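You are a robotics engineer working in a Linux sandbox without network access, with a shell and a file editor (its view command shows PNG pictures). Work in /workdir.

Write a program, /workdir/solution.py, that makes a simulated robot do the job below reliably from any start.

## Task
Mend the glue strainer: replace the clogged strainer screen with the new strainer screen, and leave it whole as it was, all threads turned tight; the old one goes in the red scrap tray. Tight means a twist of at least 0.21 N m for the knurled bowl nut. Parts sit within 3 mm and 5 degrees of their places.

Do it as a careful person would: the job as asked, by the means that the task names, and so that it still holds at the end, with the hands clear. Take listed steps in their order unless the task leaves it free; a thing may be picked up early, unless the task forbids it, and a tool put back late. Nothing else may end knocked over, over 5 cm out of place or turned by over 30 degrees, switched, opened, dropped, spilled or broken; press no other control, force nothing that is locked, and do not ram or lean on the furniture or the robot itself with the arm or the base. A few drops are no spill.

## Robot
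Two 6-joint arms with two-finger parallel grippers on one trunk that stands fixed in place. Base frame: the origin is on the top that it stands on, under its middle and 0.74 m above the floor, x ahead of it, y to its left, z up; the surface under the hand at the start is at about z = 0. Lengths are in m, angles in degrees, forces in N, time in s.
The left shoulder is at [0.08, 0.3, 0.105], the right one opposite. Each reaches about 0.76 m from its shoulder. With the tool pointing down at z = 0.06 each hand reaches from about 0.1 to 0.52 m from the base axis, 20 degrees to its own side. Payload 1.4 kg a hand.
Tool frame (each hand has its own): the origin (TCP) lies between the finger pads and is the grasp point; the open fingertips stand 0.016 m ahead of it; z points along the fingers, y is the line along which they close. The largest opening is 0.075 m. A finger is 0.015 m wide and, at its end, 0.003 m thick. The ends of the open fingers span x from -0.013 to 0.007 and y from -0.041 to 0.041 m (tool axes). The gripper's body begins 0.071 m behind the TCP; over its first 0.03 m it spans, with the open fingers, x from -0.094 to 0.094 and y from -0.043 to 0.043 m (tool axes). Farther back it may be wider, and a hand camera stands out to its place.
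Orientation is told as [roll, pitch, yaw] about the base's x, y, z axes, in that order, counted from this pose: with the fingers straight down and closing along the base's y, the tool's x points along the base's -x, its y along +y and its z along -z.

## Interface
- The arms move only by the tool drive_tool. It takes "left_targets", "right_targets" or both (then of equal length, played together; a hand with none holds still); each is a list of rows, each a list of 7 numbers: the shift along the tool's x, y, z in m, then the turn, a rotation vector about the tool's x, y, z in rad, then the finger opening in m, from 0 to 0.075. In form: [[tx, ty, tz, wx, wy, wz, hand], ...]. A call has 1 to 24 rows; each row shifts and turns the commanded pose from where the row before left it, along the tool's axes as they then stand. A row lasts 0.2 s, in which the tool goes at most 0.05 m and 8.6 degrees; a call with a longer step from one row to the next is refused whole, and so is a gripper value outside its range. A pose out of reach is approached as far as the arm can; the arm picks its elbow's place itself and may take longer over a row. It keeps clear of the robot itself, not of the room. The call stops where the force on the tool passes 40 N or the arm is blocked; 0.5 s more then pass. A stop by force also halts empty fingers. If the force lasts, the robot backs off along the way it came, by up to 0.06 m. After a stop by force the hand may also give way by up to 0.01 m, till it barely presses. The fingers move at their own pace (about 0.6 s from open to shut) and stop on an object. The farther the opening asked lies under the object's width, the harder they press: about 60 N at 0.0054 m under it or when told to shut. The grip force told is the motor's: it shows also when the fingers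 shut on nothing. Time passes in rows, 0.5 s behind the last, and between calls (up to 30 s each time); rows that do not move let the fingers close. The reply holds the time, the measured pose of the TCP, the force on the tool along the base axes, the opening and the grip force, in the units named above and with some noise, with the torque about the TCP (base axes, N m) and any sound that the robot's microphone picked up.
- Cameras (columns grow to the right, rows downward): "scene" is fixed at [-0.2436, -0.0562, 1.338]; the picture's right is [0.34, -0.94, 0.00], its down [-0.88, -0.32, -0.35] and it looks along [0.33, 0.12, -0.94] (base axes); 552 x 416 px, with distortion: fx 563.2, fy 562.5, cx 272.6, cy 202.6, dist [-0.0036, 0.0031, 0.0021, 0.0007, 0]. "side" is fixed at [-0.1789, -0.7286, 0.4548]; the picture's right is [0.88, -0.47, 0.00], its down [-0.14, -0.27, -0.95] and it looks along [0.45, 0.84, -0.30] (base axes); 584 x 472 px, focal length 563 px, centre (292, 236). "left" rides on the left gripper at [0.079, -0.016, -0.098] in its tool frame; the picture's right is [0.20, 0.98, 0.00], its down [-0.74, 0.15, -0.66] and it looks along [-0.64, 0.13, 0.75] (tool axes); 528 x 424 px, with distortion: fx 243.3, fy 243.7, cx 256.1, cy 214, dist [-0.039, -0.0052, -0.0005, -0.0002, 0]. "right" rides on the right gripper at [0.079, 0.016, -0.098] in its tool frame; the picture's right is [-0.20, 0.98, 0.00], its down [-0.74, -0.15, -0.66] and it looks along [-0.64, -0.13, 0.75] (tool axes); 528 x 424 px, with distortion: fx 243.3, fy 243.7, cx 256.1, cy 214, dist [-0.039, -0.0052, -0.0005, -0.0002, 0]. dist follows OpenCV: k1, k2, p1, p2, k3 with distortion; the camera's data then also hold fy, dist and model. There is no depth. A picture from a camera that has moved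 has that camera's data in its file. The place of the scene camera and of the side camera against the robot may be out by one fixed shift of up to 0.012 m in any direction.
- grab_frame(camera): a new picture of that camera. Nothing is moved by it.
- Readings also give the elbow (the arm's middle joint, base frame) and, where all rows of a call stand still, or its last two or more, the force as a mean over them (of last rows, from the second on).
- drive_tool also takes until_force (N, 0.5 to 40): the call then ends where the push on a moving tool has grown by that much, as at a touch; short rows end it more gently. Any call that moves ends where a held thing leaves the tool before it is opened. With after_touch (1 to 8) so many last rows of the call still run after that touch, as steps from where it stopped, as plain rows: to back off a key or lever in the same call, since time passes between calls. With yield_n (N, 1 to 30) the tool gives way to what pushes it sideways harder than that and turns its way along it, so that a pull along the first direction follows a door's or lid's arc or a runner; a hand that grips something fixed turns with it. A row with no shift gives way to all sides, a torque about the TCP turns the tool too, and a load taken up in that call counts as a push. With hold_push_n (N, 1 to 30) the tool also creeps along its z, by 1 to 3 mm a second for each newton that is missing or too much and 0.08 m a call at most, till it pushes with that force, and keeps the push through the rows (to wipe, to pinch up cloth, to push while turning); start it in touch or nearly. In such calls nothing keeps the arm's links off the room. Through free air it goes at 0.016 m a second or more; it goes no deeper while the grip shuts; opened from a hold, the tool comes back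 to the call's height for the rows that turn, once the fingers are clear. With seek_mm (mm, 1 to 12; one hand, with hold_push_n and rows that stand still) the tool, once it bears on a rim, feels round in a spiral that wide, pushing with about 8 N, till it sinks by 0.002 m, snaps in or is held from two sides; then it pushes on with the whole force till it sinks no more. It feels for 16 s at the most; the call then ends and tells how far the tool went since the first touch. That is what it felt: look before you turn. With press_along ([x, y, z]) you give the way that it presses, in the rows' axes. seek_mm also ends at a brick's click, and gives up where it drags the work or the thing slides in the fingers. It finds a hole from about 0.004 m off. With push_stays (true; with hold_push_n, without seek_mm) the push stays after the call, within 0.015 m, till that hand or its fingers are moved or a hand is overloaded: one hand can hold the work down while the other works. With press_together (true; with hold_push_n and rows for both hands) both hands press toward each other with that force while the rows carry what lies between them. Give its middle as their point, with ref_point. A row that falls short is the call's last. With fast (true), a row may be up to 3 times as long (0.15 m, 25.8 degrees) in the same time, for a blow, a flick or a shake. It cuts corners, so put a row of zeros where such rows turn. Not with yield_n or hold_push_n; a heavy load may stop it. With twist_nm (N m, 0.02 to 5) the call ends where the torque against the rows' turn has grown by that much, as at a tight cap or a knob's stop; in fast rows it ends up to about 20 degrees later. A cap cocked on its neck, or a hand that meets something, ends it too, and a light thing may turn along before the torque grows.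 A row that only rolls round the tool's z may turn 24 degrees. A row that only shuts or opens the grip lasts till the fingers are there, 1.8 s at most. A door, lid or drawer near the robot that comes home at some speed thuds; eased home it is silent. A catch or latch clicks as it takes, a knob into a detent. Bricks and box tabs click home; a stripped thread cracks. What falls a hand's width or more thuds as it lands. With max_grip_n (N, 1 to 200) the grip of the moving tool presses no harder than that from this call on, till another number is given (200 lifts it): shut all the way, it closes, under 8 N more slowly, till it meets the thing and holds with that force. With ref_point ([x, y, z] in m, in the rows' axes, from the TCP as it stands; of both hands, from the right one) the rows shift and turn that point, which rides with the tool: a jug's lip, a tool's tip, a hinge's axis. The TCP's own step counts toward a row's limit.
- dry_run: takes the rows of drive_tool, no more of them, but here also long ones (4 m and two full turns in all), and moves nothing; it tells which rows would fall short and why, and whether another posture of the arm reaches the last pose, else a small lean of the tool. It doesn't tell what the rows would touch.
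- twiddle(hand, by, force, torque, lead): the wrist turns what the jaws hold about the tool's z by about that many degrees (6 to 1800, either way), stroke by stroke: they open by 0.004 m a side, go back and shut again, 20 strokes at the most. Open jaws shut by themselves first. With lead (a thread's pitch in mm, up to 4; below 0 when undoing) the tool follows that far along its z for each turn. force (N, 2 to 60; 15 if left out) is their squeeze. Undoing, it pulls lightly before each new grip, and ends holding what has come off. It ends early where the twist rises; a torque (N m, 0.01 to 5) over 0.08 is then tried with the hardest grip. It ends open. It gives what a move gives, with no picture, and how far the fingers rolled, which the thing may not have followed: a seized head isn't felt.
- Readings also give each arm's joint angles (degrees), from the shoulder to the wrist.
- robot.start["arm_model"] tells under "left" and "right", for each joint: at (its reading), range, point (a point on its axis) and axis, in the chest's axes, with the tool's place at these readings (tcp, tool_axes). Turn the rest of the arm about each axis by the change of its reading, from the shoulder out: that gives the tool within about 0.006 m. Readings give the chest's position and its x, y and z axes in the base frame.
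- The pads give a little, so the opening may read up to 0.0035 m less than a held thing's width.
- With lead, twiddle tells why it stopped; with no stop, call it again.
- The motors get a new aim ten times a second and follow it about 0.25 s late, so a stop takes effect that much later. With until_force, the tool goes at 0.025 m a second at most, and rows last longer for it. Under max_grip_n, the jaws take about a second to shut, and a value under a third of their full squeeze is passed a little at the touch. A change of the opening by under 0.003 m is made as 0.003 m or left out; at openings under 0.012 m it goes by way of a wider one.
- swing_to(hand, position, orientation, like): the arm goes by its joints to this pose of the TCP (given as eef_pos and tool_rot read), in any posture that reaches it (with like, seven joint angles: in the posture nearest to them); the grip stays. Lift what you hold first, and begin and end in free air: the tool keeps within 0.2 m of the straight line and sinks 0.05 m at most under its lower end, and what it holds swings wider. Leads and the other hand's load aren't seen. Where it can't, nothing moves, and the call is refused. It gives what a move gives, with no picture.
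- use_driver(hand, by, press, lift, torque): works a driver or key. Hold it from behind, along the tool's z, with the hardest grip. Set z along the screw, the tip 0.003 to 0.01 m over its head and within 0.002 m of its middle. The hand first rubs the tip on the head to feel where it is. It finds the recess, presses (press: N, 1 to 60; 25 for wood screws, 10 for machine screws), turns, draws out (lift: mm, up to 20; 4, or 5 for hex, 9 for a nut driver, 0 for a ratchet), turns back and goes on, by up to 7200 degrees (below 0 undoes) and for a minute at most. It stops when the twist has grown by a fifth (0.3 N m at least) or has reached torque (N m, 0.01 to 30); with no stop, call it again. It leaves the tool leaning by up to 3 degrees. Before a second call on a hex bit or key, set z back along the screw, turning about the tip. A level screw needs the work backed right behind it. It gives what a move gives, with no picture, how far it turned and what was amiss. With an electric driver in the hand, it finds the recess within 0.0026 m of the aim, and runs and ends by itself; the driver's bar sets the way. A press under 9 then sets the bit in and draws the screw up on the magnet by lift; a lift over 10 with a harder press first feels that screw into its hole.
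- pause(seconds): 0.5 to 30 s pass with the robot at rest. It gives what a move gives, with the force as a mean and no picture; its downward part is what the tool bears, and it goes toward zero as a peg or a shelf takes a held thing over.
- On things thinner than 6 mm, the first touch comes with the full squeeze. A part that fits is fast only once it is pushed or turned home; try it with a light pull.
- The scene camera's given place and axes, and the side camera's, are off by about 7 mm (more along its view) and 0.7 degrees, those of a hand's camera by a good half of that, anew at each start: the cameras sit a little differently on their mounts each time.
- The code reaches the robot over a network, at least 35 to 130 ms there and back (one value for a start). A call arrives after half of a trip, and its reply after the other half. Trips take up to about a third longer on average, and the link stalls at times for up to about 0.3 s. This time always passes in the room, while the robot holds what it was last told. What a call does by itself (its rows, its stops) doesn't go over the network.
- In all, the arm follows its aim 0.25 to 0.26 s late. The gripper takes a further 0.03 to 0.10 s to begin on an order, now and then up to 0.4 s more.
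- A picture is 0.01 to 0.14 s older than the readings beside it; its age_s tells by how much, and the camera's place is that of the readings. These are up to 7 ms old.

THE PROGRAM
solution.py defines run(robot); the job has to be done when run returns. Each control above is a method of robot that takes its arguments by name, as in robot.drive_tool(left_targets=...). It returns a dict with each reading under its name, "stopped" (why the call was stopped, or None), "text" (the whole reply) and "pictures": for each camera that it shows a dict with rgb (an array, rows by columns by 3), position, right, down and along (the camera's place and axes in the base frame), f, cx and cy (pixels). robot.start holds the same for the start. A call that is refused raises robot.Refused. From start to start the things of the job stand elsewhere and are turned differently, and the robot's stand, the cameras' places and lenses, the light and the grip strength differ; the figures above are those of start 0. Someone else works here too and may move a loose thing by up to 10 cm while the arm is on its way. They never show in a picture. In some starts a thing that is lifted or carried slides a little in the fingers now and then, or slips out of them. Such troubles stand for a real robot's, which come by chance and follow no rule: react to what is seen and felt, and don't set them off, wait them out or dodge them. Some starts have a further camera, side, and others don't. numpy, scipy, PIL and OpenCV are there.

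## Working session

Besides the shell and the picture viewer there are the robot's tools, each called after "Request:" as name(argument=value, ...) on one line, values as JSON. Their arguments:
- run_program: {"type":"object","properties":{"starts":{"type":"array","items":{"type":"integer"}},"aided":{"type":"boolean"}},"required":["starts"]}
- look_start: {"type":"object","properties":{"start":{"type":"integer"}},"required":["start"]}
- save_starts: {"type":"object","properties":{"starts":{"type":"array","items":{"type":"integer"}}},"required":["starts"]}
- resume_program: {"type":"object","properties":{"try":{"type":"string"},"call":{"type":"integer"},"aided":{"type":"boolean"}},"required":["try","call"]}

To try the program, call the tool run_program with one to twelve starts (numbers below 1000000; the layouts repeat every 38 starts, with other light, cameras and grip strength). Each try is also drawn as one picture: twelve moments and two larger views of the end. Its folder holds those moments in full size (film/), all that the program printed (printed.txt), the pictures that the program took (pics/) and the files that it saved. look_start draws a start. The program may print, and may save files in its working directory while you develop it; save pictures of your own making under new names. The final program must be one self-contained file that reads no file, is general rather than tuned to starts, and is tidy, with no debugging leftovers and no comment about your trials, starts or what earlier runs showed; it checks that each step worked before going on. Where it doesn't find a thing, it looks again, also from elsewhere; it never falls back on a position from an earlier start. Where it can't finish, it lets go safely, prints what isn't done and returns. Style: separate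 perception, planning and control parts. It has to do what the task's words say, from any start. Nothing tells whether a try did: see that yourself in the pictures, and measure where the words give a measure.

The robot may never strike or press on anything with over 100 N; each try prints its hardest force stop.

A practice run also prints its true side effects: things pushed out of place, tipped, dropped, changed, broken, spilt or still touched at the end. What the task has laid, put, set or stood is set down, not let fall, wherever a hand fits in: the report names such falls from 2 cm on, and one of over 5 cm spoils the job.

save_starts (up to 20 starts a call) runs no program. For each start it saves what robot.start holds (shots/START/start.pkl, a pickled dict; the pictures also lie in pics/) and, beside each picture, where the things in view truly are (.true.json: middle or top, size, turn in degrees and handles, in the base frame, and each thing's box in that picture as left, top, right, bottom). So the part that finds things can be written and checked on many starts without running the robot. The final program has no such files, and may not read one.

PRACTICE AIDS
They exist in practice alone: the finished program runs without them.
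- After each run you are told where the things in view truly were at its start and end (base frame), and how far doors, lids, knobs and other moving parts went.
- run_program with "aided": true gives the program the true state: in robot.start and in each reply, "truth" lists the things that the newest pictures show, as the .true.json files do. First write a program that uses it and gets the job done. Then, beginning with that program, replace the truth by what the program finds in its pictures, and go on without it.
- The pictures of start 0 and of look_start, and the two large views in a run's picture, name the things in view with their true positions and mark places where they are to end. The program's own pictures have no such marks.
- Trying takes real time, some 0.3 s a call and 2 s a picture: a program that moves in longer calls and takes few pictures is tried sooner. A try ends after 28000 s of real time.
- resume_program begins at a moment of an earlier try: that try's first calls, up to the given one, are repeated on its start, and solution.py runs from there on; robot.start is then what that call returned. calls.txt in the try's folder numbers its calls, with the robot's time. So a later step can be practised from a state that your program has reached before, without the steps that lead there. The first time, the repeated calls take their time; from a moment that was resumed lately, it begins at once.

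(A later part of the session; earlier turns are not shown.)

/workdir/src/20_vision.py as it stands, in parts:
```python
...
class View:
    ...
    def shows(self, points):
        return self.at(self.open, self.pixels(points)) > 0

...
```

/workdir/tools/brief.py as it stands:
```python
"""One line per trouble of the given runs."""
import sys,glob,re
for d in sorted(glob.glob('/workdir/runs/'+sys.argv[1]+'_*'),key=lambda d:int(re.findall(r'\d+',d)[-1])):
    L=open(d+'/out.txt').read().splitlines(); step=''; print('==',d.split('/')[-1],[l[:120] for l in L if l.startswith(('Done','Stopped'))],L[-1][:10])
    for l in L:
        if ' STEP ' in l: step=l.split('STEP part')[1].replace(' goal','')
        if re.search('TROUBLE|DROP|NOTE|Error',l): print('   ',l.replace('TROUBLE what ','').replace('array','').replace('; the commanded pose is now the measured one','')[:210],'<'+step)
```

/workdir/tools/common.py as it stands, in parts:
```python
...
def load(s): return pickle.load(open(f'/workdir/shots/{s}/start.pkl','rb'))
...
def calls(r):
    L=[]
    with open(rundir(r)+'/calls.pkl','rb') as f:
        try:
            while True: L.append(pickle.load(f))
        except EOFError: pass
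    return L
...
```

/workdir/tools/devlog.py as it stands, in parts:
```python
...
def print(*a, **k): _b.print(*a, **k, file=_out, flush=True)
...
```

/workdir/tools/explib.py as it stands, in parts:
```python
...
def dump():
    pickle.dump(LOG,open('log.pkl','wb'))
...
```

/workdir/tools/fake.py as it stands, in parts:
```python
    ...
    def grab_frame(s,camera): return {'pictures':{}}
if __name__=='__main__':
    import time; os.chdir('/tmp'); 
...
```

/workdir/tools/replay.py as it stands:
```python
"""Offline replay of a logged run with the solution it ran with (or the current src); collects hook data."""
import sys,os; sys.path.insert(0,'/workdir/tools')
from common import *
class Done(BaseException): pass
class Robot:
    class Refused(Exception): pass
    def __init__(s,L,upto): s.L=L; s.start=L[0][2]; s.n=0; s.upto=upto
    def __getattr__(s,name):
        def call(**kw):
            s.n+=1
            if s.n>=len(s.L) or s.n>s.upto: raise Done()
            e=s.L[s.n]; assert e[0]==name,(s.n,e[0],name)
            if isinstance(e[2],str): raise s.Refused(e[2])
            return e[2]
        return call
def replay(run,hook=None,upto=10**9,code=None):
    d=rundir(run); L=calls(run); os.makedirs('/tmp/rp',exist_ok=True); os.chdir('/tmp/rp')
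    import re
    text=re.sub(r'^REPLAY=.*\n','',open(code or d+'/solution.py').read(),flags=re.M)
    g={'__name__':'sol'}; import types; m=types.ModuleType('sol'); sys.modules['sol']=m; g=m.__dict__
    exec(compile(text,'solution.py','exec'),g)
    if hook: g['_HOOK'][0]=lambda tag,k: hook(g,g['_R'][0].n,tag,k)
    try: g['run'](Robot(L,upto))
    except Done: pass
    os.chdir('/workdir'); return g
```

Request:
run_program(starts=[27,29,31,37,9,16,23,32,33,34,35,36], aided=true)

```text
start 27: the program ran to its end; ended at 702 s after 370 calls; force stops 0; side effects: none; picture: runs/020_start27/film.png
truly, at the start (base frame, m): new strainer screen middle [0.004, -0.119, 0.031], turned -18.0 degrees; blue screen retainer middle [0.17, -0.05, 0.11], turned -90.0 degrees; clear strainer bowl middle [0.17, -0.05, 0.083], turned -90.0 degrees; red sealing collar middle [0.17, -0.05, 0.128], turned -90.0 degrees; knurled bowl nut middle [0.17, -0.05, 0.142], turned -90.0 degrees; clogged strainer screen middle [0.17, -0.05, 0.073], turned -90.0 degrees; red scrap tray inside top [0.2, -0.36, 0.004], turned -90.0 degrees; red scrap tray middle [0.2, -0.36, 0.015], turned -90.0 degrees; leaflet middle [0.454, 0.013, 0.133], turned -82.0 degrees; ink cartridge middle [0.77, -0.15, 0.098], turned -90.0 degrees
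truly, at the end (base frame, m): new strainer screen middle [0.169, -0.05, 0.073], turned -125.0 degrees; blue screen retainer middle [0.17, -0.051, 0.11], turned -90.0 degrees; clear strainer bowl middle [0.17, -0.05, 0.083], turned -90.0 degrees; knurled bowl nut middle [0.17, -0.05, 0.142], turned -77.0 degrees; clogged strainer screen middle [0.2, -0.36, 0.035], turned -128.0 degrees; red scrap tray inside top [0.2, -0.36, 0.004], turned -90.0 degrees; red scrap tray middle [0.2, -0.36, 0.015], turned -90.0 degrees
Done: the strainer has its new screen and is tight; the old screen is in the tray. | troubles 0

start 29: the program ran to its end; ended at 686 s after 354 calls; force stops 0; side effects: none; picture: runs/020_start29/film.png
truly, at the start (base frame, m): new strainer screen middle [0.06, -0.129, 0.031], turned 119.0 degrees; blue screen retainer middle [0.17, 0.05, 0.11], turned -90.0 degrees; clear strainer bowl middle [0.17, 0.05, 0.083], turned -90.0 degrees; red sealing collar middle [0.17, 0.05, 0.128], turned -90.0 degrees; knurled bowl nut middle [0.17, 0.05, 0.142], turned -90.0 degrees; clogged strainer screen middle [0.17, 0.05, 0.073], turned -90.0 degrees; red scrap tray inside top [0.197, -0.123, 0.004], turned 54.0 degrees; leaflet middle [0.456, 0.104, 0.133], turned -90.0 degrees; red scrap tray middle [0.197, -0.123, 0.015], turned 54.0 degrees; ink cartridge middle [0.77, -0.1, 0.098], turned -90.0 degrees; ink cartridge middle [0.77, -0.05, 0.098], turned -90.0 degrees
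truly, at the end (base frame, m): new strainer screen middle [0.17, 0.05, 0.073], turned 166.0 degrees; blue screen retainer middle [0.17, 0.05, 0.11], turned -111.0 degrees; clear strainer bowl middle [0.17, 0.05, 0.083], turned -87.0 degrees; red sealing collar middle [0.17, 0.05, 0.129], turned -68.0 degrees; knurled bowl nut middle [0.17, 0.05, 0.142], turned -49.0 degrees; clogged strainer screen middle [0.199, -0.128, 0.035], turned -85.0 degrees; red scrap tray inside top [0.197, -0.123, 0.004], turned 54.0 degrees; red scrap tray middle [0.197, -0.123, 0.015], turned 54.0 degrees
Done: the strainer has its new screen and is tight; the old screen is in the tray. | troubles 0

start 31: the program ran to its end; ended at 798 s after 446 calls; force stops 0; side effects: none; picture: runs/020_start31/film.png
truly, at the start (base frame, m): new strainer screen middle [0.031, -0.112, 0.031], turned 20.0 degrees; blue screen retainer middle [0.17, 0.15, 0.11], turned -90.0 degrees; clear strainer bowl middle [0.17, 0.15, 0.083], turned -90.0 degrees; red sealing collar middle [0.17, 0.15, 0.128], turned -90.0 degrees; knurled bowl nut middle [0.17, 0.15, 0.142], turned -90.0 degrees; clogged strainer screen middle [0.17, 0.15, 0.073], turned -90.0 degrees; red scrap tray inside top [0.171, -0.075, 0.004], turned -86.0 degrees; leaflet middle [0.368, 0.17, 0.133], turned -95.0 degrees; red scrap tray middle [0.171, -0.075, 0.015], turned -86.0 degrees
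truly, at the end (base frame, m): new strainer screen middle [0.17, 0.15, 0.073], turned 105.0 degrees; blue screen retainer middle [0.17, 0.151, 0.11], turned -91.0 degrees; clear strainer bowl middle [0.17, 0.15, 0.083], turned -97.0 degrees; red sealing collar middle [0.17, 0.15, 0.129], turned -90.0 degrees; knurled bowl nut middle [0.17, 0.15, 0.142], turned -39.0 degrees; clogged strainer screen middle [0.175, -0.078, 0.035], turned -60.0 degrees; red scrap tray inside top [0.171, -0.075, 0.004], turned -86.0 degrees; leaflet middle [0.368, 0.17, 0.133], turned -95.0 degrees
Done: the strainer has its new screen and is tight; the old screen is in the tray. | troubles 1

start 37: the program ran to its end; ended at 710 s after 375 calls; force stops 0; side effects: none; picture: runs/020_start37/film.png
truly, at the start (base frame, m): new strainer screen middle [0.033, -0.109, 0.031], turned 6.0 degrees; blue screen retainer middle [0.17, 0.15, 0.11], turned -90.0 degrees; clear strainer bowl middle [0.17, 0.15, 0.083], turned -90.0 degrees; red sealing collar middle [0.17, 0.15, 0.128], turned -90.0 degrees; knurled bowl nut middle [0.17, 0.15, 0.142], turned -90.0 degrees; clogged strainer screen middle [0.17, 0.15, 0.073], turned -90.0 degrees; red scrap tray inside top [0.2, -0.16, 0.004], turned -90.0 degrees; leaflet middle [0.4, 0.067, 0.133], turned -97.0 degrees; red scrap tray middle [0.2, -0.16, 0.015], turned -90.0 degrees
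truly, at the end (base frame, m): new strainer screen middle [0.17, 0.15, 0.073], turned 106.0 degrees; blue screen retainer middle [0.17, 0.15, 0.11], turned -88.0 degrees; clear strainer bowl middle [0.17, 0.15, 0.083], turned -88.0 degrees; red sealing collar middle [0.17, 0.15, 0.128], turned -88.0 degrees; knurled bowl nut middle [0.17, 0.15, 0.142], turned -46.0 degrees; clogged strainer screen middle [0.199, -0.162, 0.035], turned -120.0 degrees; red scrap tray inside top [0.2, -0.16, 0.004], turned -90.0 degrees; red scrap tray middle [0.2, -0.16, 0.015], turned -90.0 degrees
Done: the strainer has its new screen and is tight; the old screen is in the tray. | troubles 0

start 9: the program ran to its end; ended at 864 s after 438 calls; force stops 0; side effects: none; picture: runs/020_start9/film.png
truly, at the start (base frame, m): new strainer screen middle [0.071, 0.127, 0.031], turned -94.0 degrees; blue screen retainer middle [0.17, 0.15, 0.11], turned -90.0 degrees; clear strainer bowl middle [0.17, 0.15, 0.083], turned -90.0 degrees; red sealing collar middle [0.17, 0.15, 0.128], turned -90.0 degrees; knurled bowl nut middle [0.17, 0.15, 0.142], turned -90.0 degrees; clogged strainer screen middle [0.17, 0.15, 0.073], turned -90.0 degrees; red scrap tray inside top [0.162, -0.049, 0.004], turned -163.0 degrees; leaflet middle [0.365, 0.278, 0.133], turned -91.0 degrees; red scrap tray middle [0.162, -0.049, 0.015], turned -163.0 degrees
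truly, at the end (base frame, m): new strainer screen middle [0.17, 0.15, 0.073], turned -93.0 degrees; blue screen retainer middle [0.17, 0.151, 0.11], turned -87.0 degrees; clear strainer bowl middle [0.17, 0.15, 0.083], turned -126.0 degrees; red sealing collar middle [0.17, 0.15, 0.129], turned -87.0 degrees; knurled bowl nut middle [0.17, 0.15, 0.142], turned -2.0 degrees; clogged strainer screen middle [0.164, -0.052, 0.035], turned -129.0 degrees; red scrap tray inside top [0.162, -0.049, 0.004], turned -163.0 degrees; leaflet middle [0.365, 0.278, 0.133], turned -91.0 degrees
Done: the strainer has its new screen and is tight; the old screen is in the tray. | troubles 1

start 16: the program ran to its end; ended at 700 s after 374 calls; force stops 0; side effects: none; picture: runs/020_start16/film.png
truly, at the start (base frame, m): new strainer screen middle [0.097, 0.089, 0.031], turned 6.0 degrees; blue screen retainer middle [0.17, 0.15, 0.11], turned -90.0 degrees; clear strainer bowl middle [0.17, 0.15, 0.083], turned -90.0 degrees; red sealing collar middle [0.17, 0.15, 0.128], turned -90.0 degrees; knurled bowl nut middle [0.17, 0.15, 0.142], turned -90.0 degrees; clogged strainer screen middle [0.17, 0.15, 0.073], turned -90.0 degrees; red scrap tray inside top [0.2, -0.16, 0.004], turned -90.0 degrees; leaflet middle [0.476, 0.221, 0.133], turned -87.0 degrees; red scrap tray middle [0.2, -0.16, 0.015], turned -90.0 degrees
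truly, at the end (base frame, m): new strainer screen middle [0.17, 0.15, 0.073], turned 82.0 degrees; blue screen retainer middle [0.17, 0.151, 0.11], turned -89.0 degrees; clear strainer bowl middle [0.171, 0.15, 0.083], turned -89.0 degrees; red sealing collar middle [0.17, 0.151, 0.129], turned -88.0 degrees; knurled bowl nut middle [0.17, 0.15, 0.142], turned 65.0 degrees; clogged strainer screen middle [0.198, -0.163, 0.035], turned -119.0 degrees; red scrap tray inside top [0.2, -0.16, 0.004], turned -90.0 degrees; red scrap tray middle [0.2, -0.16, 0.015], turned -90.0 degrees; leaflet middle [0.476, 0.221, 0.133], turned -87.0 degrees
Done: the strainer has its new screen and is tight; the old screen is in the tray. | troubles 0

start 23: the program ran to its end; ended at 2684 s after 751 calls; force stops 0; side effects: none; picture: runs/020_start23/film.png
truly, at the start (base frame, m): new strainer screen middle [0.03, 0.132, 0.031], turned 6.0 degrees; blue screen retainer middle [0.17, 0.1, 0.11], turned -90.0 degrees; clear strainer bowl middle [0.17, 0.1, 0.083], turned -90.0 degrees; red sealing collar middle [0.17, 0.1, 0.128], turned -90.0 degrees; knurled bowl nut middle [0.17, 0.1, 0.142], turned -90.0 degrees; clogged strainer screen middle [0.17, 0.1, 0.073], turned -90.0 degrees; red scrap tray inside top [0.157, -0.107, 0.004], turned 89.0 degrees; leaflet middle [0.339, 0.239, 0.133], turned -93.0 degrees; red scrap tray middle [0.157, -0.107, 0.015], turned 89.0 degrees; ink cartridge middle [0.77, -0.05, 0.098], turned -90.0 degrees
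truly, at the end (base frame, m): new strainer screen middle [0.17, 0.1, 0.073], turned -5.0 degrees; blue screen retainer middle [0.17, 0.101, 0.11], turned -95.0 degrees; clear strainer bowl middle [0.041, 0.565, 0.041], turned 50.0 degrees; red sealing collar middle [0.243, 0.539, 0.005], turned 25.0 degrees; knurled bowl nut middle [0.167, 0.466, 0.009], turned 146.0 degrees; clogged strainer screen middle [0.157, -0.11, 0.035], turned -56.0 degrees; red scrap tray inside top [0.157, -0.107, 0.004], turned 89.0 degrees; leaflet middle [0.339, 0.239, 0.133], turned -93.0 degrees; red scrap tray middle [0.157, -0.107, 0.015], turned 89.0 degrees
Stopped: the bowl is nowhere to be seen. Not done: the bowl is not in its place; the colla | troubles 4

start 32: the program ran to its end; ended at 677 s after 389 calls; force stops 0; side effects: none; picture: runs/020_start32/film.png
truly, at the start (base frame, m): new strainer screen middle [0.218, 0.177, 0.031], turned -31.0 degrees; blue screen retainer middle [0.17, 0.1, 0.11], turned -90.0 degrees; clear strainer bowl middle [0.17, 0.1, 0.083], turned -90.0 degrees; red sealing collar middle [0.17, 0.1, 0.128], turned -90.0 degrees; knurled bowl nut middle [0.17, 0.1, 0.142], turned -90.0 degrees; clogged strainer screen middle [0.17, 0.1, 0.073], turned -90.0 degrees; red scrap tray inside top [0.2, -0.21, 0.004], turned -90.0 degrees; red scrap tray middle [0.2, -0.21, 0.015], turned -90.0 degrees; leaflet middle [0.446, -0.003, 0.133], turned -103.0 degrees; ink cartridge middle [0.77, -0.05, 0.098], turned -90.0 degrees
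truly, at the end (base frame, m): new strainer screen middle [0.17, 0.1, 0.073], turned -120.0 degrees; blue screen retainer middle [0.171, 0.1, 0.11], turned -151.0 degrees; clear strainer bowl middle [0.17, 0.1, 0.083], turned -142.0 degrees; red sealing collar middle [0.17, 0.1, 0.129], turned -89.0 degrees; knurled bowl nut middle [0.17, 0.1, 0.142], turned 5.0 degrees; clogged strainer screen middle [0.204, -0.224, 0.035], turned -103.0 degrees; red scrap tray inside top [0.2, -0.21, 0.004], turned -90.0 degrees; red scrap tray middle [0.2, -0.21, 0.015], turned -90.0 degrees
Done: the strainer has its new screen and is tight; the old screen is in the tray. | troubles 0

start 33: the program ran to its end; ended at 703 s after 384 calls; force stops 0; side effects: none; picture: runs/020_start33/film.png
truly, at the start (base frame, m): new strainer screen middle [0.18, 0.018, 0.031], turned -72.0 degrees; blue screen retainer middle [0.17, 0.15, 0.11], turned -90.0 degrees; clear strainer bowl middle [0.17, 0.15, 0.083], turned -90.0 degrees; red sealing collar middle [0.17, 0.15, 0.128], turned -90.0 degrees; knurled bowl nut middle [0.17, 0.15, 0.142], turned -90.0 degrees; clogged strainer screen middle [0.17, 0.15, 0.073], turned -90.0 degrees; red scrap tray inside top [0.2, -0.16, 0.004], turned -90.0 degrees; leaflet middle [0.42, 0.179, 0.133], turned -96.0 degrees; red scrap tray middle [0.2, -0.16, 0.015], turned -90.0 degrees
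truly, at the end (base frame, m): new strainer screen middle [0.17, 0.15, 0.073], turned -45.0 degrees; blue screen retainer middle [0.17, 0.151, 0.11], turned -88.0 degrees; clear strainer bowl middle [0.17, 0.15, 0.083], turned -80.0 degrees; red sealing collar middle [0.17, 0.15, 0.129], turned -80.0 degrees; knurled bowl nut middle [0.17, 0.15, 0.142], turned -6.0 degrees; clogged strainer screen middle [0.198, -0.161, 0.035], turned -119.0 degrees; red scrap tray inside top [0.2, -0.16, 0.004], turned -90.0 degrees; red scrap tray middle [0.2, -0.16, 0.015], turned -90.0 degrees; leaflet middle [0.42, 0.179, 0.133], turned -96.0 degrees
Done: the strainer has its new screen and is tight; the old screen is in the tray. | troubles 0

start 34: the program ran to its end; ended at 680 s after 358 calls; force stops 0; side effects: none; picture: runs/020_start34/film.png
truly, at the start (base frame, m): new strainer screen middle [0.189, 0.047, 0.031], turned -144.0 degrees; blue screen retainer middle [0.17, -0.05, 0.11], turned -90.0 degrees; clear strainer bowl middle [0.17, -0.05, 0.083], turned -90.0 degrees; red sealing collar middle [0.17, -0.05, 0.128], turned -90.0 degrees; knurled bowl nut middle [0.17, -0.05, 0.142], turned -90.0 degrees; clogged strainer screen middle [0.17, -0.05, 0.073], turned -90.0 degrees; red scrap tray inside top [0.2, -0.36, 0.004], turned -90.0 degrees; red scrap tray middle [0.2, -0.36, 0.015], turned -90.0 degrees; leaflet middle [0.463, -0.12, 0.133], turned -82.0 degrees
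truly, at the end (base frame, m): new strainer screen middle [0.169, -0.05, 0.073], turned -123.0 degrees; blue screen retainer middle [0.17, -0.05, 0.11], turned -30.0 degrees; clear strainer bowl middle [0.17, -0.05, 0.083], turned -90.0 degrees; red sealing collar middle [0.17, -0.05, 0.128], turned -79.0 degrees; knurled bowl nut middle [0.17, -0.05, 0.142], turned -27.0 degrees; clogged strainer screen middle [0.201, -0.36, 0.035], turned -132.0 degrees; red scrap tray inside top [0.2, -0.36, 0.004], turned -90.0 degrees; red scrap tray middle [0.2, -0.36, 0.015], turned -90.0 degrees
Done: the strainer has its new screen and is tight; the old screen is in the tray. | troubles 0

start 35: the program ran to its end; ended at 748 s after 398 calls; force stops 0; side effects: none; picture: runs/020_start35/film.png
truly, at the start (base frame, m): new strainer screen middle [0.209, 0.092, 0.031], turned 23.0 degrees; blue screen retainer middle [0.12, 0.1, 0.11], turned -90.0 degrees; clear strainer bowl middle [0.12, 0.1, 0.083], turned -90.0 degrees; red sealing collar middle [0.12, 0.1, 0.128], turned -90.0 degrees; knurled bowl nut middle [0.12, 0.1, 0.142], turned -90.0 degrees; clogged strainer screen middle [0.12, 0.1, 0.073], turned -90.0 degrees; red scrap tray inside top [0.135, -0.094, 0.004], turned 178.0 degrees; leaflet middle [0.408, 0.05, 0.133], turned -84.0 degrees; red scrap tray middle [0.135, -0.094, 0.015], turned 178.0 degrees; ink cartridge middle [0.72, -0.05, 0.098], turned -90.0 degrees; ink cartridge middle [0.72, 0.0, 0.098], turned -90.0 degrees
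truly, at the end (base frame, m): new strainer screen middle [0.12, 0.1, 0.073], turned -5.0 degrees; blue screen retainer middle [0.12, 0.1, 0.11], turned -83.0 degrees; clear strainer bowl middle [0.12, 0.1, 0.083], turned -90.0 degrees; red sealing collar middle [0.12, 0.1, 0.128], turned -81.0 degrees; knurled bowl nut middle [0.12, 0.1, 0.142], turned 9.0 degrees; clogged strainer screen middle [0.135, -0.099, 0.035], turned -109.0 degrees; red scrap tray inside top [0.135, -0.094, 0.004], turned 178.0 degrees; red scrap tray middle [0.135, -0.094, 0.015], turned 178.0 degrees
Done: the strainer has its new screen and is tight; the old screen is in the tray. | troubles 0

start 36: the program ran to its end; ended at 730 s after 382 calls; force stops 0; side effects: none; picture: runs/020_start36/film.png
truly, at the start (base frame, m): new strainer screen middle [0.222, 0.069, 0.031], turned -132.0 degrees; blue screen retainer middle [0.17, 0.15, 0.11], turned -90.0 degrees; clear strainer bowl middle [0.17, 0.15, 0.083], turned -90.0 degrees; red sealing collar middle [0.17, 0.15, 0.128], turned -90.0 degrees; knurled bowl nut middle [0.17, 0.15, 0.142], turned -90.0 degrees; clogged strainer screen middle [0.17, 0.15, 0.073], turned -90.0 degrees; red scrap tray inside top [0.2, -0.16, 0.004], turned -90.0 degrees; leaflet middle [0.395, 0.159, 0.133], turned -98.0 degrees; red scrap tray middle [0.2, -0.16, 0.015], turned -90.0 degrees
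truly, at the end (base frame, m): new strainer screen middle [0.17, 0.15, 0.073], turned -157.0 degrees; blue screen retainer middle [0.17, 0.151, 0.11], turned -88.0 degrees; clear strainer bowl middle [0.171, 0.15, 0.083], turned -78.0 degrees; red sealing collar middle [0.169, 0.15, 0.129], turned -79.0 degrees; knurled bowl nut middle [0.17, 0.15, 0.142], turned -15.0 degrees; clogged strainer screen middle [0.2, -0.164, 0.035], turned -127.0 degrees; red scrap tray inside top [0.2, -0.16, 0.004], turned -90.0 degrees; red scrap tray middle [0.2, -0.16, 0.015], turned -90.0 degrees; leaflet middle [0.395, 0.159, 0.133], turned -98.0 degrees
Done: the strainer has its new screen and is tight; the old screen is in the tray. | troubles 0
```

```bash
cd /workdir && cp -r src old/src_020 && python tools/brief.py 020 | grep -v "^== .*Done" ; grep -n "STEP part bowl onto" runs/020_start23/out.txt | head -2; awk '/STEP part bowl onto/{f=1} f' runs/020_start23/out.txt | cut -c1-170 | head -70
```

```text
    245 447.1  30 the left arm was held up: stopped in row 7 (left hand): the held thing left the tool < bowl onto the stud
    253 452.7  30 DROP bowl tool [121.4 563.6 135. ] | [136. 555.  41.] y6 t0 | [136. 555.  41.] y6 t0 | [136. 555.  41.] y6 t0 < bowl onto the stud
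    275 530.4  69 NOTE what found bowl tilt 0.0 at [ 54.5 613.8   1.1] yaw -4 true [ 63. 621.  41.] y8 t0 < bowl onto the stud
    436 855.2  85 NOTE what found clogged screen tilt 0.0 at [162.7 -59.6   4.8] yaw -75 true [164. -52.  35.] y-129 t0 < clogged screen into the tray
== 020_start23 ['Stopped: the bowl is nowhere to be seen. Not done: the bowl is not in its place; the collar is not in its place; the nut'] 750 2675.7
    231 443.0  30 the bowl is not where it was < bowl onto the stud
    435 1254.3 470 the bowl is nowhere to be seen < bowl onto the stud
    623 2089.3 932 the bowl is nowhere to be seen < bowl onto the stud
    750 2675.7 1312 the bowl is nowhere to be seen < bowl onto the stud
    368 694.7  44 NOTE what found clogged screen tilt 0.0 at [ 197.8 -358.     3.8] yaw 25 true [ 200. -360.   35.] y-128 t0 < clogged screen into the tray
    202 374.9  24 the new screen has been moved < new screen onto the stud
227:226 433.7  28 STEP part bowl onto the stud
241:232 444.5  30 STEP part bowl onto the stud
226 433.7  28 STEP part bowl onto the stud
227 433.7  28 sight leaflet tilt 0 yaw -2 n 5120 at [196.2 248.2   0.1] col 0.45 sight 0.71 match 0.19 merit 0.62
227 433.7  28 sight scrap tray tilt 0 yaw 89 n 108 at [ 155.2 -106.    -0. ] col 0.95 sight 0.54 match 0.77 merit 1.51
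227 433.7  28 sight nut tilt 0 yaw 90 n 741 at [ 42.  401.3  -0.1] col 0.00 sight 0.46 match 0.13 merit 0.09
227 433.7  28 sight collar tilt 0 yaw 55 n 127 at [213.6 473.5   0. ] col 0.00 sight 0.47 match 0.15 merit 0.10
227 433.7  28 sight bowl tilt 0 yaw 79 n 1057 at [  2.4 683.8  -0. ] col 0.26 sight 0.76 match 0.20 merit 0.43
227 433.7  28 sight clogged screen tilt 0 yaw -27 n 1040 at [189.2  -4.7   0. ] col 0.00 sight 0.90 match 0.08 merit 0.08
227 433.7  29 grip part bowl side left room 0.0692 play 0.01 tilt 0.0 pitch 25.0 heading 0.0
228 435.8  29 travel left 4 [-77.6 -12.8 116.8  51.2  91.7  -0.1] 0.03
231 443.0  29 look tool [115.8 565.6 124.5] lag [ 1.  -0.4  1.7  0.2] F [ 1.1 -0.3  0.9] M [-0.04, 0.03, 0.01] op 0.0751
231 443.0  29 sight nut tilt 0 yaw 90 n 660 at [221.4 535.9  -1.1] col 0.21 sight 0.67 match 0.27 merit 0.43
231 443.0  29 sight collar tilt 0 yaw 55 n 447 at [231.5 539.8  -0.2] col 1.00 sight 0.75 match 0.96 merit 1.83
231 443.0  30 sight bowl tilt 0 yaw 78 n 2475 at [ 36.9 561.    1.2] col 0.05 sight 1.00 match 0.60 merit 0.66
231 443.0  30 TROUBLE what the bowl is not where it was
232 444.5  30 STEP part bowl onto the stud
232 444.5  30 viewpoints n 43
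232 444.5  30 travel left 2 [ 37.4 -23.2  99.9  85.3  81.7 -20.2] 0.03
234 450.0  30 strainer sight 0.82 match 0.93 tip [-0.6 -0.5  0.2]
234 450.0  30 look tool [195.9 185.4 221.5] lag [ 3.7  0.8 -0.4  0.6] F [1.4 0.4 1.4] M [0.04, 0.03, -0.03] op 0.0751
234 450.0  30 viewpoints n 40
234 450.0  30 travel left 2 [ 94.9 -32.3 110.6  83.6 115.6  54.5] 0.03
236 453.2  30 strainer sight 1.00 match 0.87 tip [ 0.5 -0.3 -0.5]
236 453.2  30 look tool [ 87.6 138.5 198.8] lag [ 3.  -0.1 -1.2  0.4] F [-0.4  0.7  0.7] M [0.02, 0.01, 0.0] op 0.0751
236 453.2  30 sight bowl tilt 0 yaw 2 n 1 at [174.1 106.1  46.3] col 0.20 sight 0.71 match 0.22 merit 0.39
236 453.2  30 sight bowl tilt 0 yaw -0 n 1 at [176.6 105.2  46.2] col -0.11 sight 0.66 match 0.25 merit 0.09
236 453.2  30 onstud part bowl xyz [ 2.4  2.7 86.2 -3.8 -4.3] merit 0.282 fits ['0.22/0.20', '0.25/-0.11']
236 453.2  30 travel left 2 [-58.  -13.4 103.7  70.5  92.2   1.4] 0.03
238 458.9  31 sight bowl tilt 0 yaw -0 n 15963 at [ 65.5 -44.7   0. ] col 0.69 sight 0.92 match 0.25 merit 0.93
238 458.9  35 sight bowl tilt 90 yaw 134 n 78996 at [539.1 710.6  -0. ] col 0.57 sight 0.54 match 0.32 merit 0.80
238 458.9  36 sight bowl tilt 180 yaw 0 n 15963 at [ 71.6 -38.9   0. ] col 0.69 sight 0.95 match 0.27 merit 0.95
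238 458.9  40 sight bowl tilt -90 yaw -8 n 78996 at [  0.3 634.9  -0. ] col 0.49 sight 0.62 match 0.48 merit 0.86
239 458.9  41 sight bowl tilt 0 yaw -0 n 25770 at [452.5  91.4  -0.2] col 0.89 sight 0.48 match 0.35 merit 1.14
239 458.9  45 sight bowl tilt 90 yaw 57 n 138156 at [ 42.3 564.1   0.3] col 0.85 sight 1.00 match 0.74 merit 1.59
239 458.9  46 sight bowl tilt 180 yaw 0 n 25770 at [429.3  78.   -0.4] col 0.84 sight 0.47 match 0.58 merit 1.24
239 458.9  50 sight bowl tilt -90 yaw 57 n 138156 at [ 41.3 562.7   0.3] col 0.84 sight 1.00 match 0.65 merit 1.49
239 458.9  51 viewpoints n 522
239 458.9  51 travel left 2 [-71.  -17.6 101.8  70.5  93.6   3.5] 0.03
241 480.7  51 look tool [130.6 528.1 202.5] lag [ 1.1 -0.2 -1.6  0. ] F [-0.4  2.4  2.4] M [-0.07, -0.02, -0.06] op 0.0751
241 480.7  51 sight bowl tilt 0 yaw -0 n 7192 at [ 32.3 561.3   5.1] col 0.44 sight 1.00 match 0.60 merit 1.04
241 480.7  54 sight bowl tilt 90 yaw 132 n 38964 at [ 21.4 573.2   0.7] col 0.54 sight 1.00 match 0.27 merit 0.82
241 480.7  55 sight bowl tilt 180 yaw 0 n 7192 at [ 32.  561.6  -2.7] col 0.59 sight 1.00 match 0.40 merit 0.99
241 480.7  58 sight bowl tilt -90 yaw 136 n 38964 at [ 20.9 575.8  -3.7] col 0.61 sight 1.00 match 0.28 merit 0.89
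241 480.7  58 viewpoints n 1
241 480.7  60 travel left 5 [ 15.1  42.   49.9  81.2  74.8 -59.5] 0.03
244 499.0  60 look tool [498.1 176.1 121.5] lag [3.6 2.7 3.  0.3] F [-0.3 -0.4  0.8] M [-0.01, 0.01, -0.02] op 0.0751
244 499.0  60 sight bowl tilt 0 yaw 0 n 6537 at [ 195.5 -500.2    6.9] col 0.52 sight 0.46 match 0.29 merit 0.72
244 499.0  63 sight bowl tilt 90 yaw 123 n 37644 at [ 226.8 -520.7   -0.9] col 0.94 sight 0.35 match 0.31 merit 1.12
244 499.0  64 sight bowl tilt 180 yaw -0 n 6537 at [ 195.5 -499.2    5.1] col 0.51 sight 0.45 match 0.26 merit 0.68
244 499.0  67 sight bowl tilt -90 yaw 121 n 37644 at [ 227.6 -515.    -0.3] col 0.90 sight 0.35 match 0.26 merit 1.05
244 499.0  67 viewpoints n 145
244 499.0  70 travel left 5 [ 71.6  35.8  57.4  84.7  79.1 -73. ] 0.015
247 516.4  70 look tool [207.9 -95.2 127.3] lag [6.  1.1 4.  0.8] F [-0.1  0.6  0.1] M [0.06, 0.01, 0.01] op 0.0751
247 516.4  70 sight bowl tilt 0 yaw 0 n 6361 at [255.4 -39.5  -0.1] col 0.66 sight 0.44 match 0.09 merit 0.72
247 516.4  73 sight bowl tilt 90 yaw 91 n 37752 at [ 159.5 -224.6    0.8] col 0.91 sight 0.54 match 0.31 merit 1.13
247 516.4  74 sight bowl tilt 180 yaw 0 n 6361 at [259.9 -51.    0.1] col 0.53 sight 0.56 match 0.20 merit 0.68
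247 516.4  77 sight bowl tilt -90 yaw 91 n 37752 at [ 156.9 -228.9   -2.4] col 0.91 sight 0.54 match 0.34 merit 1.16
247 516.4  77 viewpoints n 96
247 516.4  77 travel left 4 [ 39.   -6.  102.3  86.1  76.2 -93.9] 0.03
249 527.7  77 look tool [247.9 152.3 159. ] lag [ 3.6  0.5  0.7 -0.2] F [-0.4 -1.   0.3] M [0.0, 0.0, 0.01] op 0.0751
249 527.7  78 sight bowl tilt 0 yaw 0 n 8772 at [  28.4 -132.2    4.1] col 0.67 sight 1.00 match 0.16 merit 0.83
249 527.7  81 sight bowl tilt 90 yaw 88 n 44712 at [ -67.3 -264.7   -3. ] col 0.95 sight 1.00 match 0.53 merit 1.48
249 527.7  82 sight bowl tilt 180 yaw -0 n 8772 at [  17.5 -146.2   -0.6] col 0.65 sight 1.00 match 0.26 merit 0.90
249 527.7  85 sight bowl tilt -90 yaw 88 n 44712 at [ -66.8 -263.7   -2.8] col 0.95 sight 1.00 match 0.54 merit 1.50
249 527.7  85 travel left 3 [-58.  -13.4 103.7  70.5  92.2   1.4] 0.03
251 543.2  85 viewpoints n 54
251 543.2  85 travel right 2 [ 57.3 -24.9 105.   66.7  79.4 -15.7] 0.03
261 552.8  86 strainer sight 1.00 match 0.84 tip [  6.4 -11.6   7.1]
261 552.8  86 viewpoints n 132
261 552.8  86 travel right 2 [ 77.4  13.   77.7  86.5 103.6  93.3] 0.03
263 557.8  87 strainer sight 0.86 match 0.85 tip [-5.   6.3  0.1]
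```

```bash
cd /workdir && cat /tmp/m1.py; grep -n "bowl" runs/020_start23/out.txt | sed -n 1,22p | cut -c1-220; python /tmp/m1.py 020_start23 231 241 239 238
```

```text
import sys; sys.path.insert(0,'/workdir/tools')
from common import *
L=calls(sys.argv[1]); ims=[]
for n in map(int,sys.argv[2:]):
    e=L[n]; cam=e[1]['camera']; ims.append(lab(e[2]['pictures'][cam]['rgb'],n))
save('m.png',mont(ims,3,528,424))
88:119 265.9  14 STEP part bowl aside
94:120 265.9  14 grip part bowl side left room 0.0335 play 0.01 tilt 0.0 pitch 25.0 heading 0.0
100:130 283.8  15 held bowl step [ 0.   0.5 -0.5 -0.2 -0.6  0. ] col 0.49 match 0.68
102:130 283.8  15 STEP part bowl aside
104:133 291.6  16 held bowl step [ 0.1 -0.1 -0.2 -0.1  0.   0. ] col 0.61 match 0.74
112:138 298.7  17 sight bowl tilt 0 yaw 79 n 507 at [115.8 570.5   1.3] col 0.30 sight 1.00 match 0.60 merit 0.89
113:138 298.7  17 sight bowl tilt 0 yaw 79 n 2415 at [115.8 570.5   1.1] col 0.30 sight 1.00 match 0.60 merit 0.89
120:139 298.7  17 sight bowl tilt 0 yaw 79 n 971 at [ -1.8 667.8  -0. ] col 0.23 sight 0.64 match 0.22 merit 0.40
144:158 332.3  20 sight bowl tilt 0 yaw 79 n 507 at [125.  572.2   0.1] col 0.57 sight 1.00 match 0.80 merit 1.37
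169:177 362.6  22 sight bowl tilt 0 yaw 79 n 507 at [125.4 572.2   0.1] col 0.53 sight 0.90 match 0.85 merit 1.34
201:202 396.3  25 sight bowl tilt 0 yaw 79 n 801 at [ -4.4 685.5   0. ] col 0.21 sight 0.62 match 0.23 merit 0.39
227:226 433.7  28 STEP part bowl onto the stud
232:227 433.7  28 sight bowl tilt 0 yaw 79 n 1057 at [  2.4 683.8  -0. ] col 0.26 sight 0.76 match 0.20 merit 0.43
234:227 433.7  29 grip part bowl side left room 0.0692 play 0.01 tilt 0.0 pitch 25.0 heading 0.0
239:231 443.0  30 sight bowl tilt 0 yaw 78 n 2475 at [ 36.9 561.    1.2] col 0.05 sight 1.00 match 0.60 merit 0.66
240:231 443.0  30 TROUBLE what the bowl is not where it was
241:232 444.5  30 STEP part bowl onto the stud
250:236 453.2  30 sight bowl tilt 0 yaw 2 n 1 at [174.1 106.1  46.3] col 0.20 sight 0.71 match 0.22 merit 0.39
251:236 453.2  30 sight bowl tilt 0 yaw -0 n 1 at [176.6 105.2  46.2] col -0.11 sight 0.66 match 0.25 merit 0.09
252:236 453.2  30 onstud part bowl xyz [ 2.4  2.7 86.2 -3.8 -4.3] merit 0.282 fits ['0.22/0.20', '0.25/-0.11']
254:238 458.9  31 sight bowl tilt 0 yaw -0 n 15963 at [ 65.5 -44.7   0. ] col 0.69 sight 0.92 match 0.25 merit 0.93
255:238 458.9  35 sight bowl tilt 90 yaw 134 n 78996 at [539.1 710.6  -0. ] col 0.57 sight 0.54 match 0.32 merit 0.80
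```

View /workdir/view/m.png

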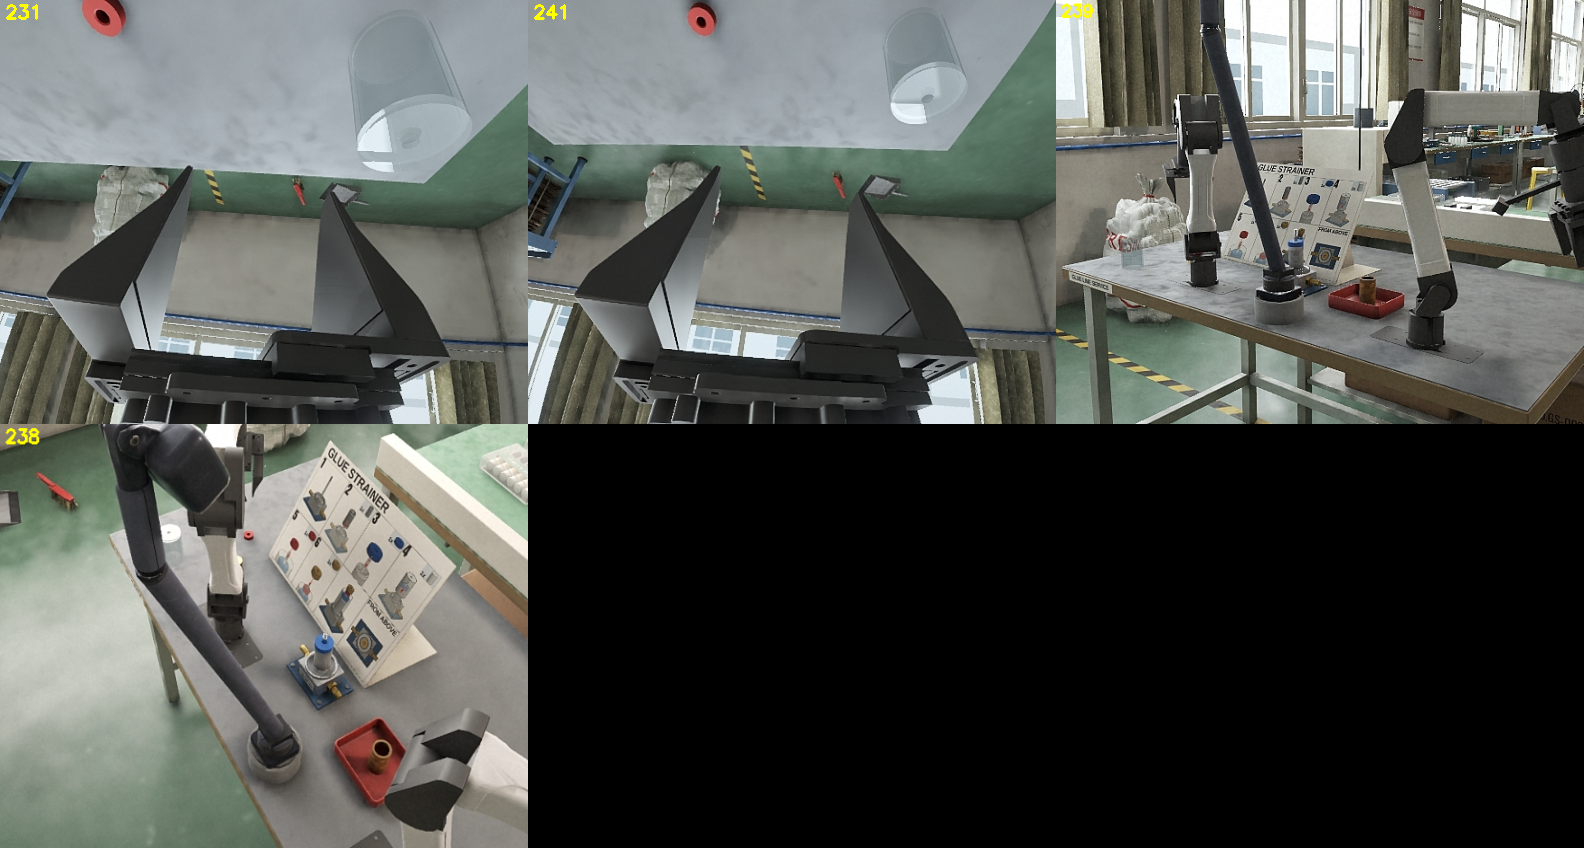

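```bash
cd /workdir && export OMP_NUM_THREADS=1 && cat tools/common.py && cat > /tmp/c5.py <<'EOF'
"""Collect hand and fixed pictures in which the bowl's true place on the bench is known (from aided runs), by replay."""
import sys,re; sys.path.insert(0,'/workdir/tools')
from replay import *
import types
def collect(run,upto=10**9):
    out=[]; L=calls(run)
    def entry(g,n,v,job):
        r=g['_R'][0]; t={x['name']:x for x in L[n][2].get('truth',[])}
        cam=L[n][1]['camera']
        out.append(dict(run=run,n=n,cam=cam,pic=L[n][2]['pictures'][cam],frame=v.frame,open=np.packbits(v.open),doubt=v.height_doubt,
            robot=[(s.frame,s.half,s.round,s.pad) for s in v.robot],stack=[p.name for p in job.scene.stack],frames={t.name:f for t,f in job.scene.frames.items()},
            truth={k:(np.array(x['centre']),x['yaw'],x['tilt']) for k,x in r.truth.items()},seen=list(t),load=[a.load.name for a in job.arms if a.load is not None]))
    def hook(g,n,tag,k):
        if tag=='look':
            job=k['job']
            if 'bowl' not in [p.name for p in job.scene.stack] and (k['arm'].load is None or k['arm'].load.name!='bowl'):
                t=g['_R'][0].truth.get('clear strainer bowl')
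                if t and t['centre'][2]<0.05 and k['view'].shows(np.array(t['centre'])): entry(g,n,k['view'],job)
    replay(run,hook,upto); return out
if __name__=='__main__':
    for run in sys.argv[2:]:
        o=collect(run,int(sys.argv[1])); pickle.dump(o,open('/tmp/bowl_%s.pkl'%run,'wb')); print(run,len(o),flush=True)
EOF
python /tmp/c5.py 243 020_start23; (nohup python /tmp/c5.py 300 020_start{27,29,31,37,9,16,32,33,34,35,36} > /tmp/c5a.log 2>&1 &) ; ls runs | grep 018 | tr '\n' ' '
```

```text
import pickle, json, os, glob, numpy as np, cv2
def load(s): return pickle.load(open(f'/workdir/shots/{s}/start.pkl','rb'))
def truth(s):
    T={}
    for f in glob.glob(f'/workdir/shots/{s}/pics/*.true.json'):
        for t in json.load(open(f))['things']: T.setdefault(t['name'],t)
    return T
STARTS=sorted(int(x) for x in os.listdir('/workdir/shots') if os.path.exists(f'/workdir/shots/{x}/start.pkl'))
def save(name,rgb): cv2.imwrite('/workdir/view/'+name,np.ascontiguousarray(rgb[:,:,::-1]))
def mont(ims,cols,w=None,h=None):
    if w: ims=[cv2.resize(i,(w,h),interpolation=cv2.INTER_AREA if w<i.shape[1] else cv2.INTER_CUBIC) for i in ims]
    ims=list(ims)
    while len(ims)%cols: ims.append(np.zeros_like(ims[0]))
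    return np.vstack([np.hstack(ims[i:i+cols]) for i in range(0,len(ims),cols)])
def lab(im,s,sc=0.6):
    im=np.ascontiguousarray(im).copy(); cv2.putText(im,str(s),(5,18),0,sc,(255,255,0),2); return im
def rundir(r): return (glob.glob(f"/workdir/runs/{r}")+sorted(glob.glob(f"/workdir/runs/{r}_*")))[0]
def runlog(r): return pickle.load(open(rundir(r)+"/log.pkl","rb"))
def pics(L): return [(e[1],e[2],e[3]['pictures'][e[2]],e[3]) for e in L if e[0]=='pic']
def calls(r):
    L=[]
    with open(rundir(r)+'/calls.pkl','rb') as f:
        try:
            while True: L.append(pickle.load(f))
        except EOFError: pass
    return L
def src(*names):
    g={}
    for n in names: 
        f=(glob.glob(f'/workdir/src/{n}*')+glob.glob(f'/workdir/{n}'))[0]; exec(compile(open(f).read(),f,'exec'),g)
    return g
CRASH e "solution.py", line 2526, in call
    try: r = getattr(s._r, name)(**kw)
             ~~~~~~~~~~~~~~~~~~~^^^^^^
  File "/workdir/tools/replay.py", line 12, in call
    e=s.L[s.n]; assert e[0]==name,(s.n,e[0],name)
                       ^^^^^^^^^^
AssertionError: (139, 'grab_frame', 'drive_tool')

| troubles 0
020_start23 0
018_start0 018_start11 018_start13 018_start15 018_start16 018_start17 018_start18 018_start19 018_start21 018_start22 018_start23 018_start9 
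```

```bash
cd /workdir && export OMP_NUM_THREADS=1 && sleep 240; cat /tmp/c5a.log | grep -v "^ \|^$"; pkill -f c5.py; python /tmp/c5.py 140 020_start23 >/dev/null; diff <(cut -c15-200 /tmp/rp/out.txt) <(cut -c15-200 runs/020_start23/out.txt) | head -30
```

```text
CRASH e "solution.py", line 2526, in call
AssertionError: (135, 'grab_frame', 'drive_tool')
| troubles 0
020_start27 0
CRASH e "solution.py", line 2526, in call
AssertionError: (130, 'grab_frame', 'drive_tool')
| troubles 0
020_start29 0
CRASH e "solution.py", line 2526, in call
AssertionError: (158, 'grab_frame', 'drive_tool')
| troubles 0
020_start31 0
CRASH e "solution.py", line 2526, in call
AssertionError: (143, 'grab_frame', 'drive_tool')
| troubles 0
020_start37 0
CRASH e "solution.py", line 2526, in call
AssertionError: (147, 'grab_frame', 'drive_tool')
| troubles 0
020_start9 0
CRASH e "solution.py", line 2526, in call
AssertionError: (142, 'grab_frame', 'drive_tool')
| troubles 0
020_start16 0
CRASH e "solution.py", line 2526, in call
AssertionError: (149, 'grab_frame', 'drive_tool')
| troubles 0
020_start32 0
CRASH e "solution.py", line 2526, in call
AssertionError: (145, 'grab_frame', 'drive_tool')
| troubles 0
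020_start33 0
CRASH e "solution.py", line 2526, in call
AssertionError: (134, 'grab_frame', 'drive_tool')
| troubles 0
020_start34 0
CRASH e "solution.py", line 2526, in call
AssertionError: (156, 'grab_frame', 'drive_tool')
| troubles 0
020_start35 0
CRASH e "solution.py", line 2526, in call
AssertionError: (142, 'grab_frame', 'drive_tool')
| troubles 0
020_start36 0
109,185c109,1868
< travel left 2 [-58.  -13.3 103.4  70.7  92.2   1.4] 0.03
< t recent call last):
< on.py", line 2488, in run
< )
< ^
< on.py", line 2466, in work
< ce()
< ~~^^
< on.py", line 2431, in advance
< t(self.at_work, self.goal_of(part)):
< ~^^^^^^^^^^^^^^^^^^^^^^^^^^^^^^^^^^
< on.py", line 2413, in put
< side(arm, goal)
< ~~~~^^^^^^^^^^^
< on.py", line 2216, in put_aside
< f.set_down(arm, *found)
< ~~~~~~~~~~^^^^^^^^^^^^^
< on.py", line 2201, in set_down
<  self.look_down(arm)[1] or tipped:
<  ~~~~~~~~~~~~~~^^^^^
< on.py", line 1934, in look_down
< e = self.look(arm), self.scene
<     ~~~~~~~~~^^^^^
< on.py", line 1918, in look
< , arm=arm, view=view, job=self)
< ^^^^^^^^^^^^^^^^^^^^^^^^^^^^^^^
< on.py", line 2543, in LOG
< ]: _HOOK[0](tag, k)
<    ~~~~~~~~^^^^^^^^
```

```bash
cd /workdir && export OMP_NUM_THREADS=1 && grep -n "Error" /tmp/rp/out.txt | head -3; python - <<'EOF'
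import sys; sys.path.insert(0,'/workdir/tools')
from common import *
L=calls('020_start23'); print([k for k in L[231][2]]); print(L[231][2].get('truth'))
EOF
```

```text
147:KeyError: 'centre'
184:AssertionError: (139, 'grab_frame', 'drive_tool')
['stopped', 'text', 'taken', 'truth', 'pictures']
[{'name': 'new strainer screen', 'centre': [0.17, 0.1, 0.073], 'size': [0.034, 0.034, 0.062], 'yaw': -5.0, 'tilt': 0, 'foot_top_z': [0.042, 0.104]}, {'name': 'blue screen retainer', 'centre': [0.17, 0.101, 0.11], 'size': [0.036, 0.036, 0.011], 'yaw': -95.0, 'tilt': 0, 'foot_top_z': [0.104, 0.115]}, {'name': 'clear strainer bowl', 'centre': [0.046, 0.565, 0.041], 'size': [0.054, 0.054, 0.082], 'yaw': 50.0, 'tilt': 0, 'foot_top_z': [0.0, 0.082]}, {'name': 'red sealing collar', 'centre': [0.243, 0.539, 0.005], 'size': [0.024, 0.024, 0.009], 'yaw': 25.0, 'tilt': 0, 'foot_top_z': [0.0, 0.009]}, {'name': 'knurled bowl nut', 'centre': [0.167, 0.466, 0.009], 'size': [0.031, 0.031, 0.018], 'yaw': 146.0, 'tilt': 0, 'foot_top_z': [0.0, 0.018]}, {'name': 'clogged strainer screen', 'centre': [0.157, -0.11, 0.035], 'size': [0.034, 0.034, 0.062], 'yaw': -56.0, 'tilt': 0, 'foot_top_z': [0.004, 0.066]}, {'name': 'red scrap tray inside', 'top': [0.157, -0.107, 0.004], 'size': [0.116, 0.096], 'yaw': 89.0}, {'name': 'leaflet', 'centre': [0.339, 0.239, 0.133], 'size': [0.42, 0.193, 0.265], 'yaw': -93.0, 'tilt': 0, 'foot_top_z': [0.0, 0.265]}, {'name': 'red scrap tray', 'centre': [0.157, -0.107, 0.015], 'size': [0.13, 0.11, 0.03], 'yaw': 89.0, 'tilt': 0, 'foot_top_z': [0.0, 0.03]}]
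```

```bash
cd /workdir && export OMP_NUM_THREADS=1 && sed -i "s/for k,x in r.truth.items()}/for k,x in r.truth.items() if 'centre' in x}/" /tmp/c5.py && (python /tmp/c5.py 243 020_start23; python /tmp/c5.py 300 020_start{27,29,31,37,9,16,32,33,34,35,36}) 2>&1 | grep start > /tmp/a.log & cd /workdir; OMP_NUM_THREADS=1; sleep 1; python /tmp/c5.py 300 018_start{0,11,13,15,17,18,19,21,22} 2>&1 | grep start; wait; cat /tmp/a.log
```

```text
018_start0 15
018_start11 3
018_start13 6
018_start15 6
018_start17 5
018_start18 22
018_start19 3
018_start21 9
018_start22 4
020_start23 3
020_start27 4
020_start29 3
020_start31 8
020_start37 3
020_start9 15
020_start16 4
020_start32 4
020_start33 3
020_start34 5
020_start35 3
020_start36 3
```

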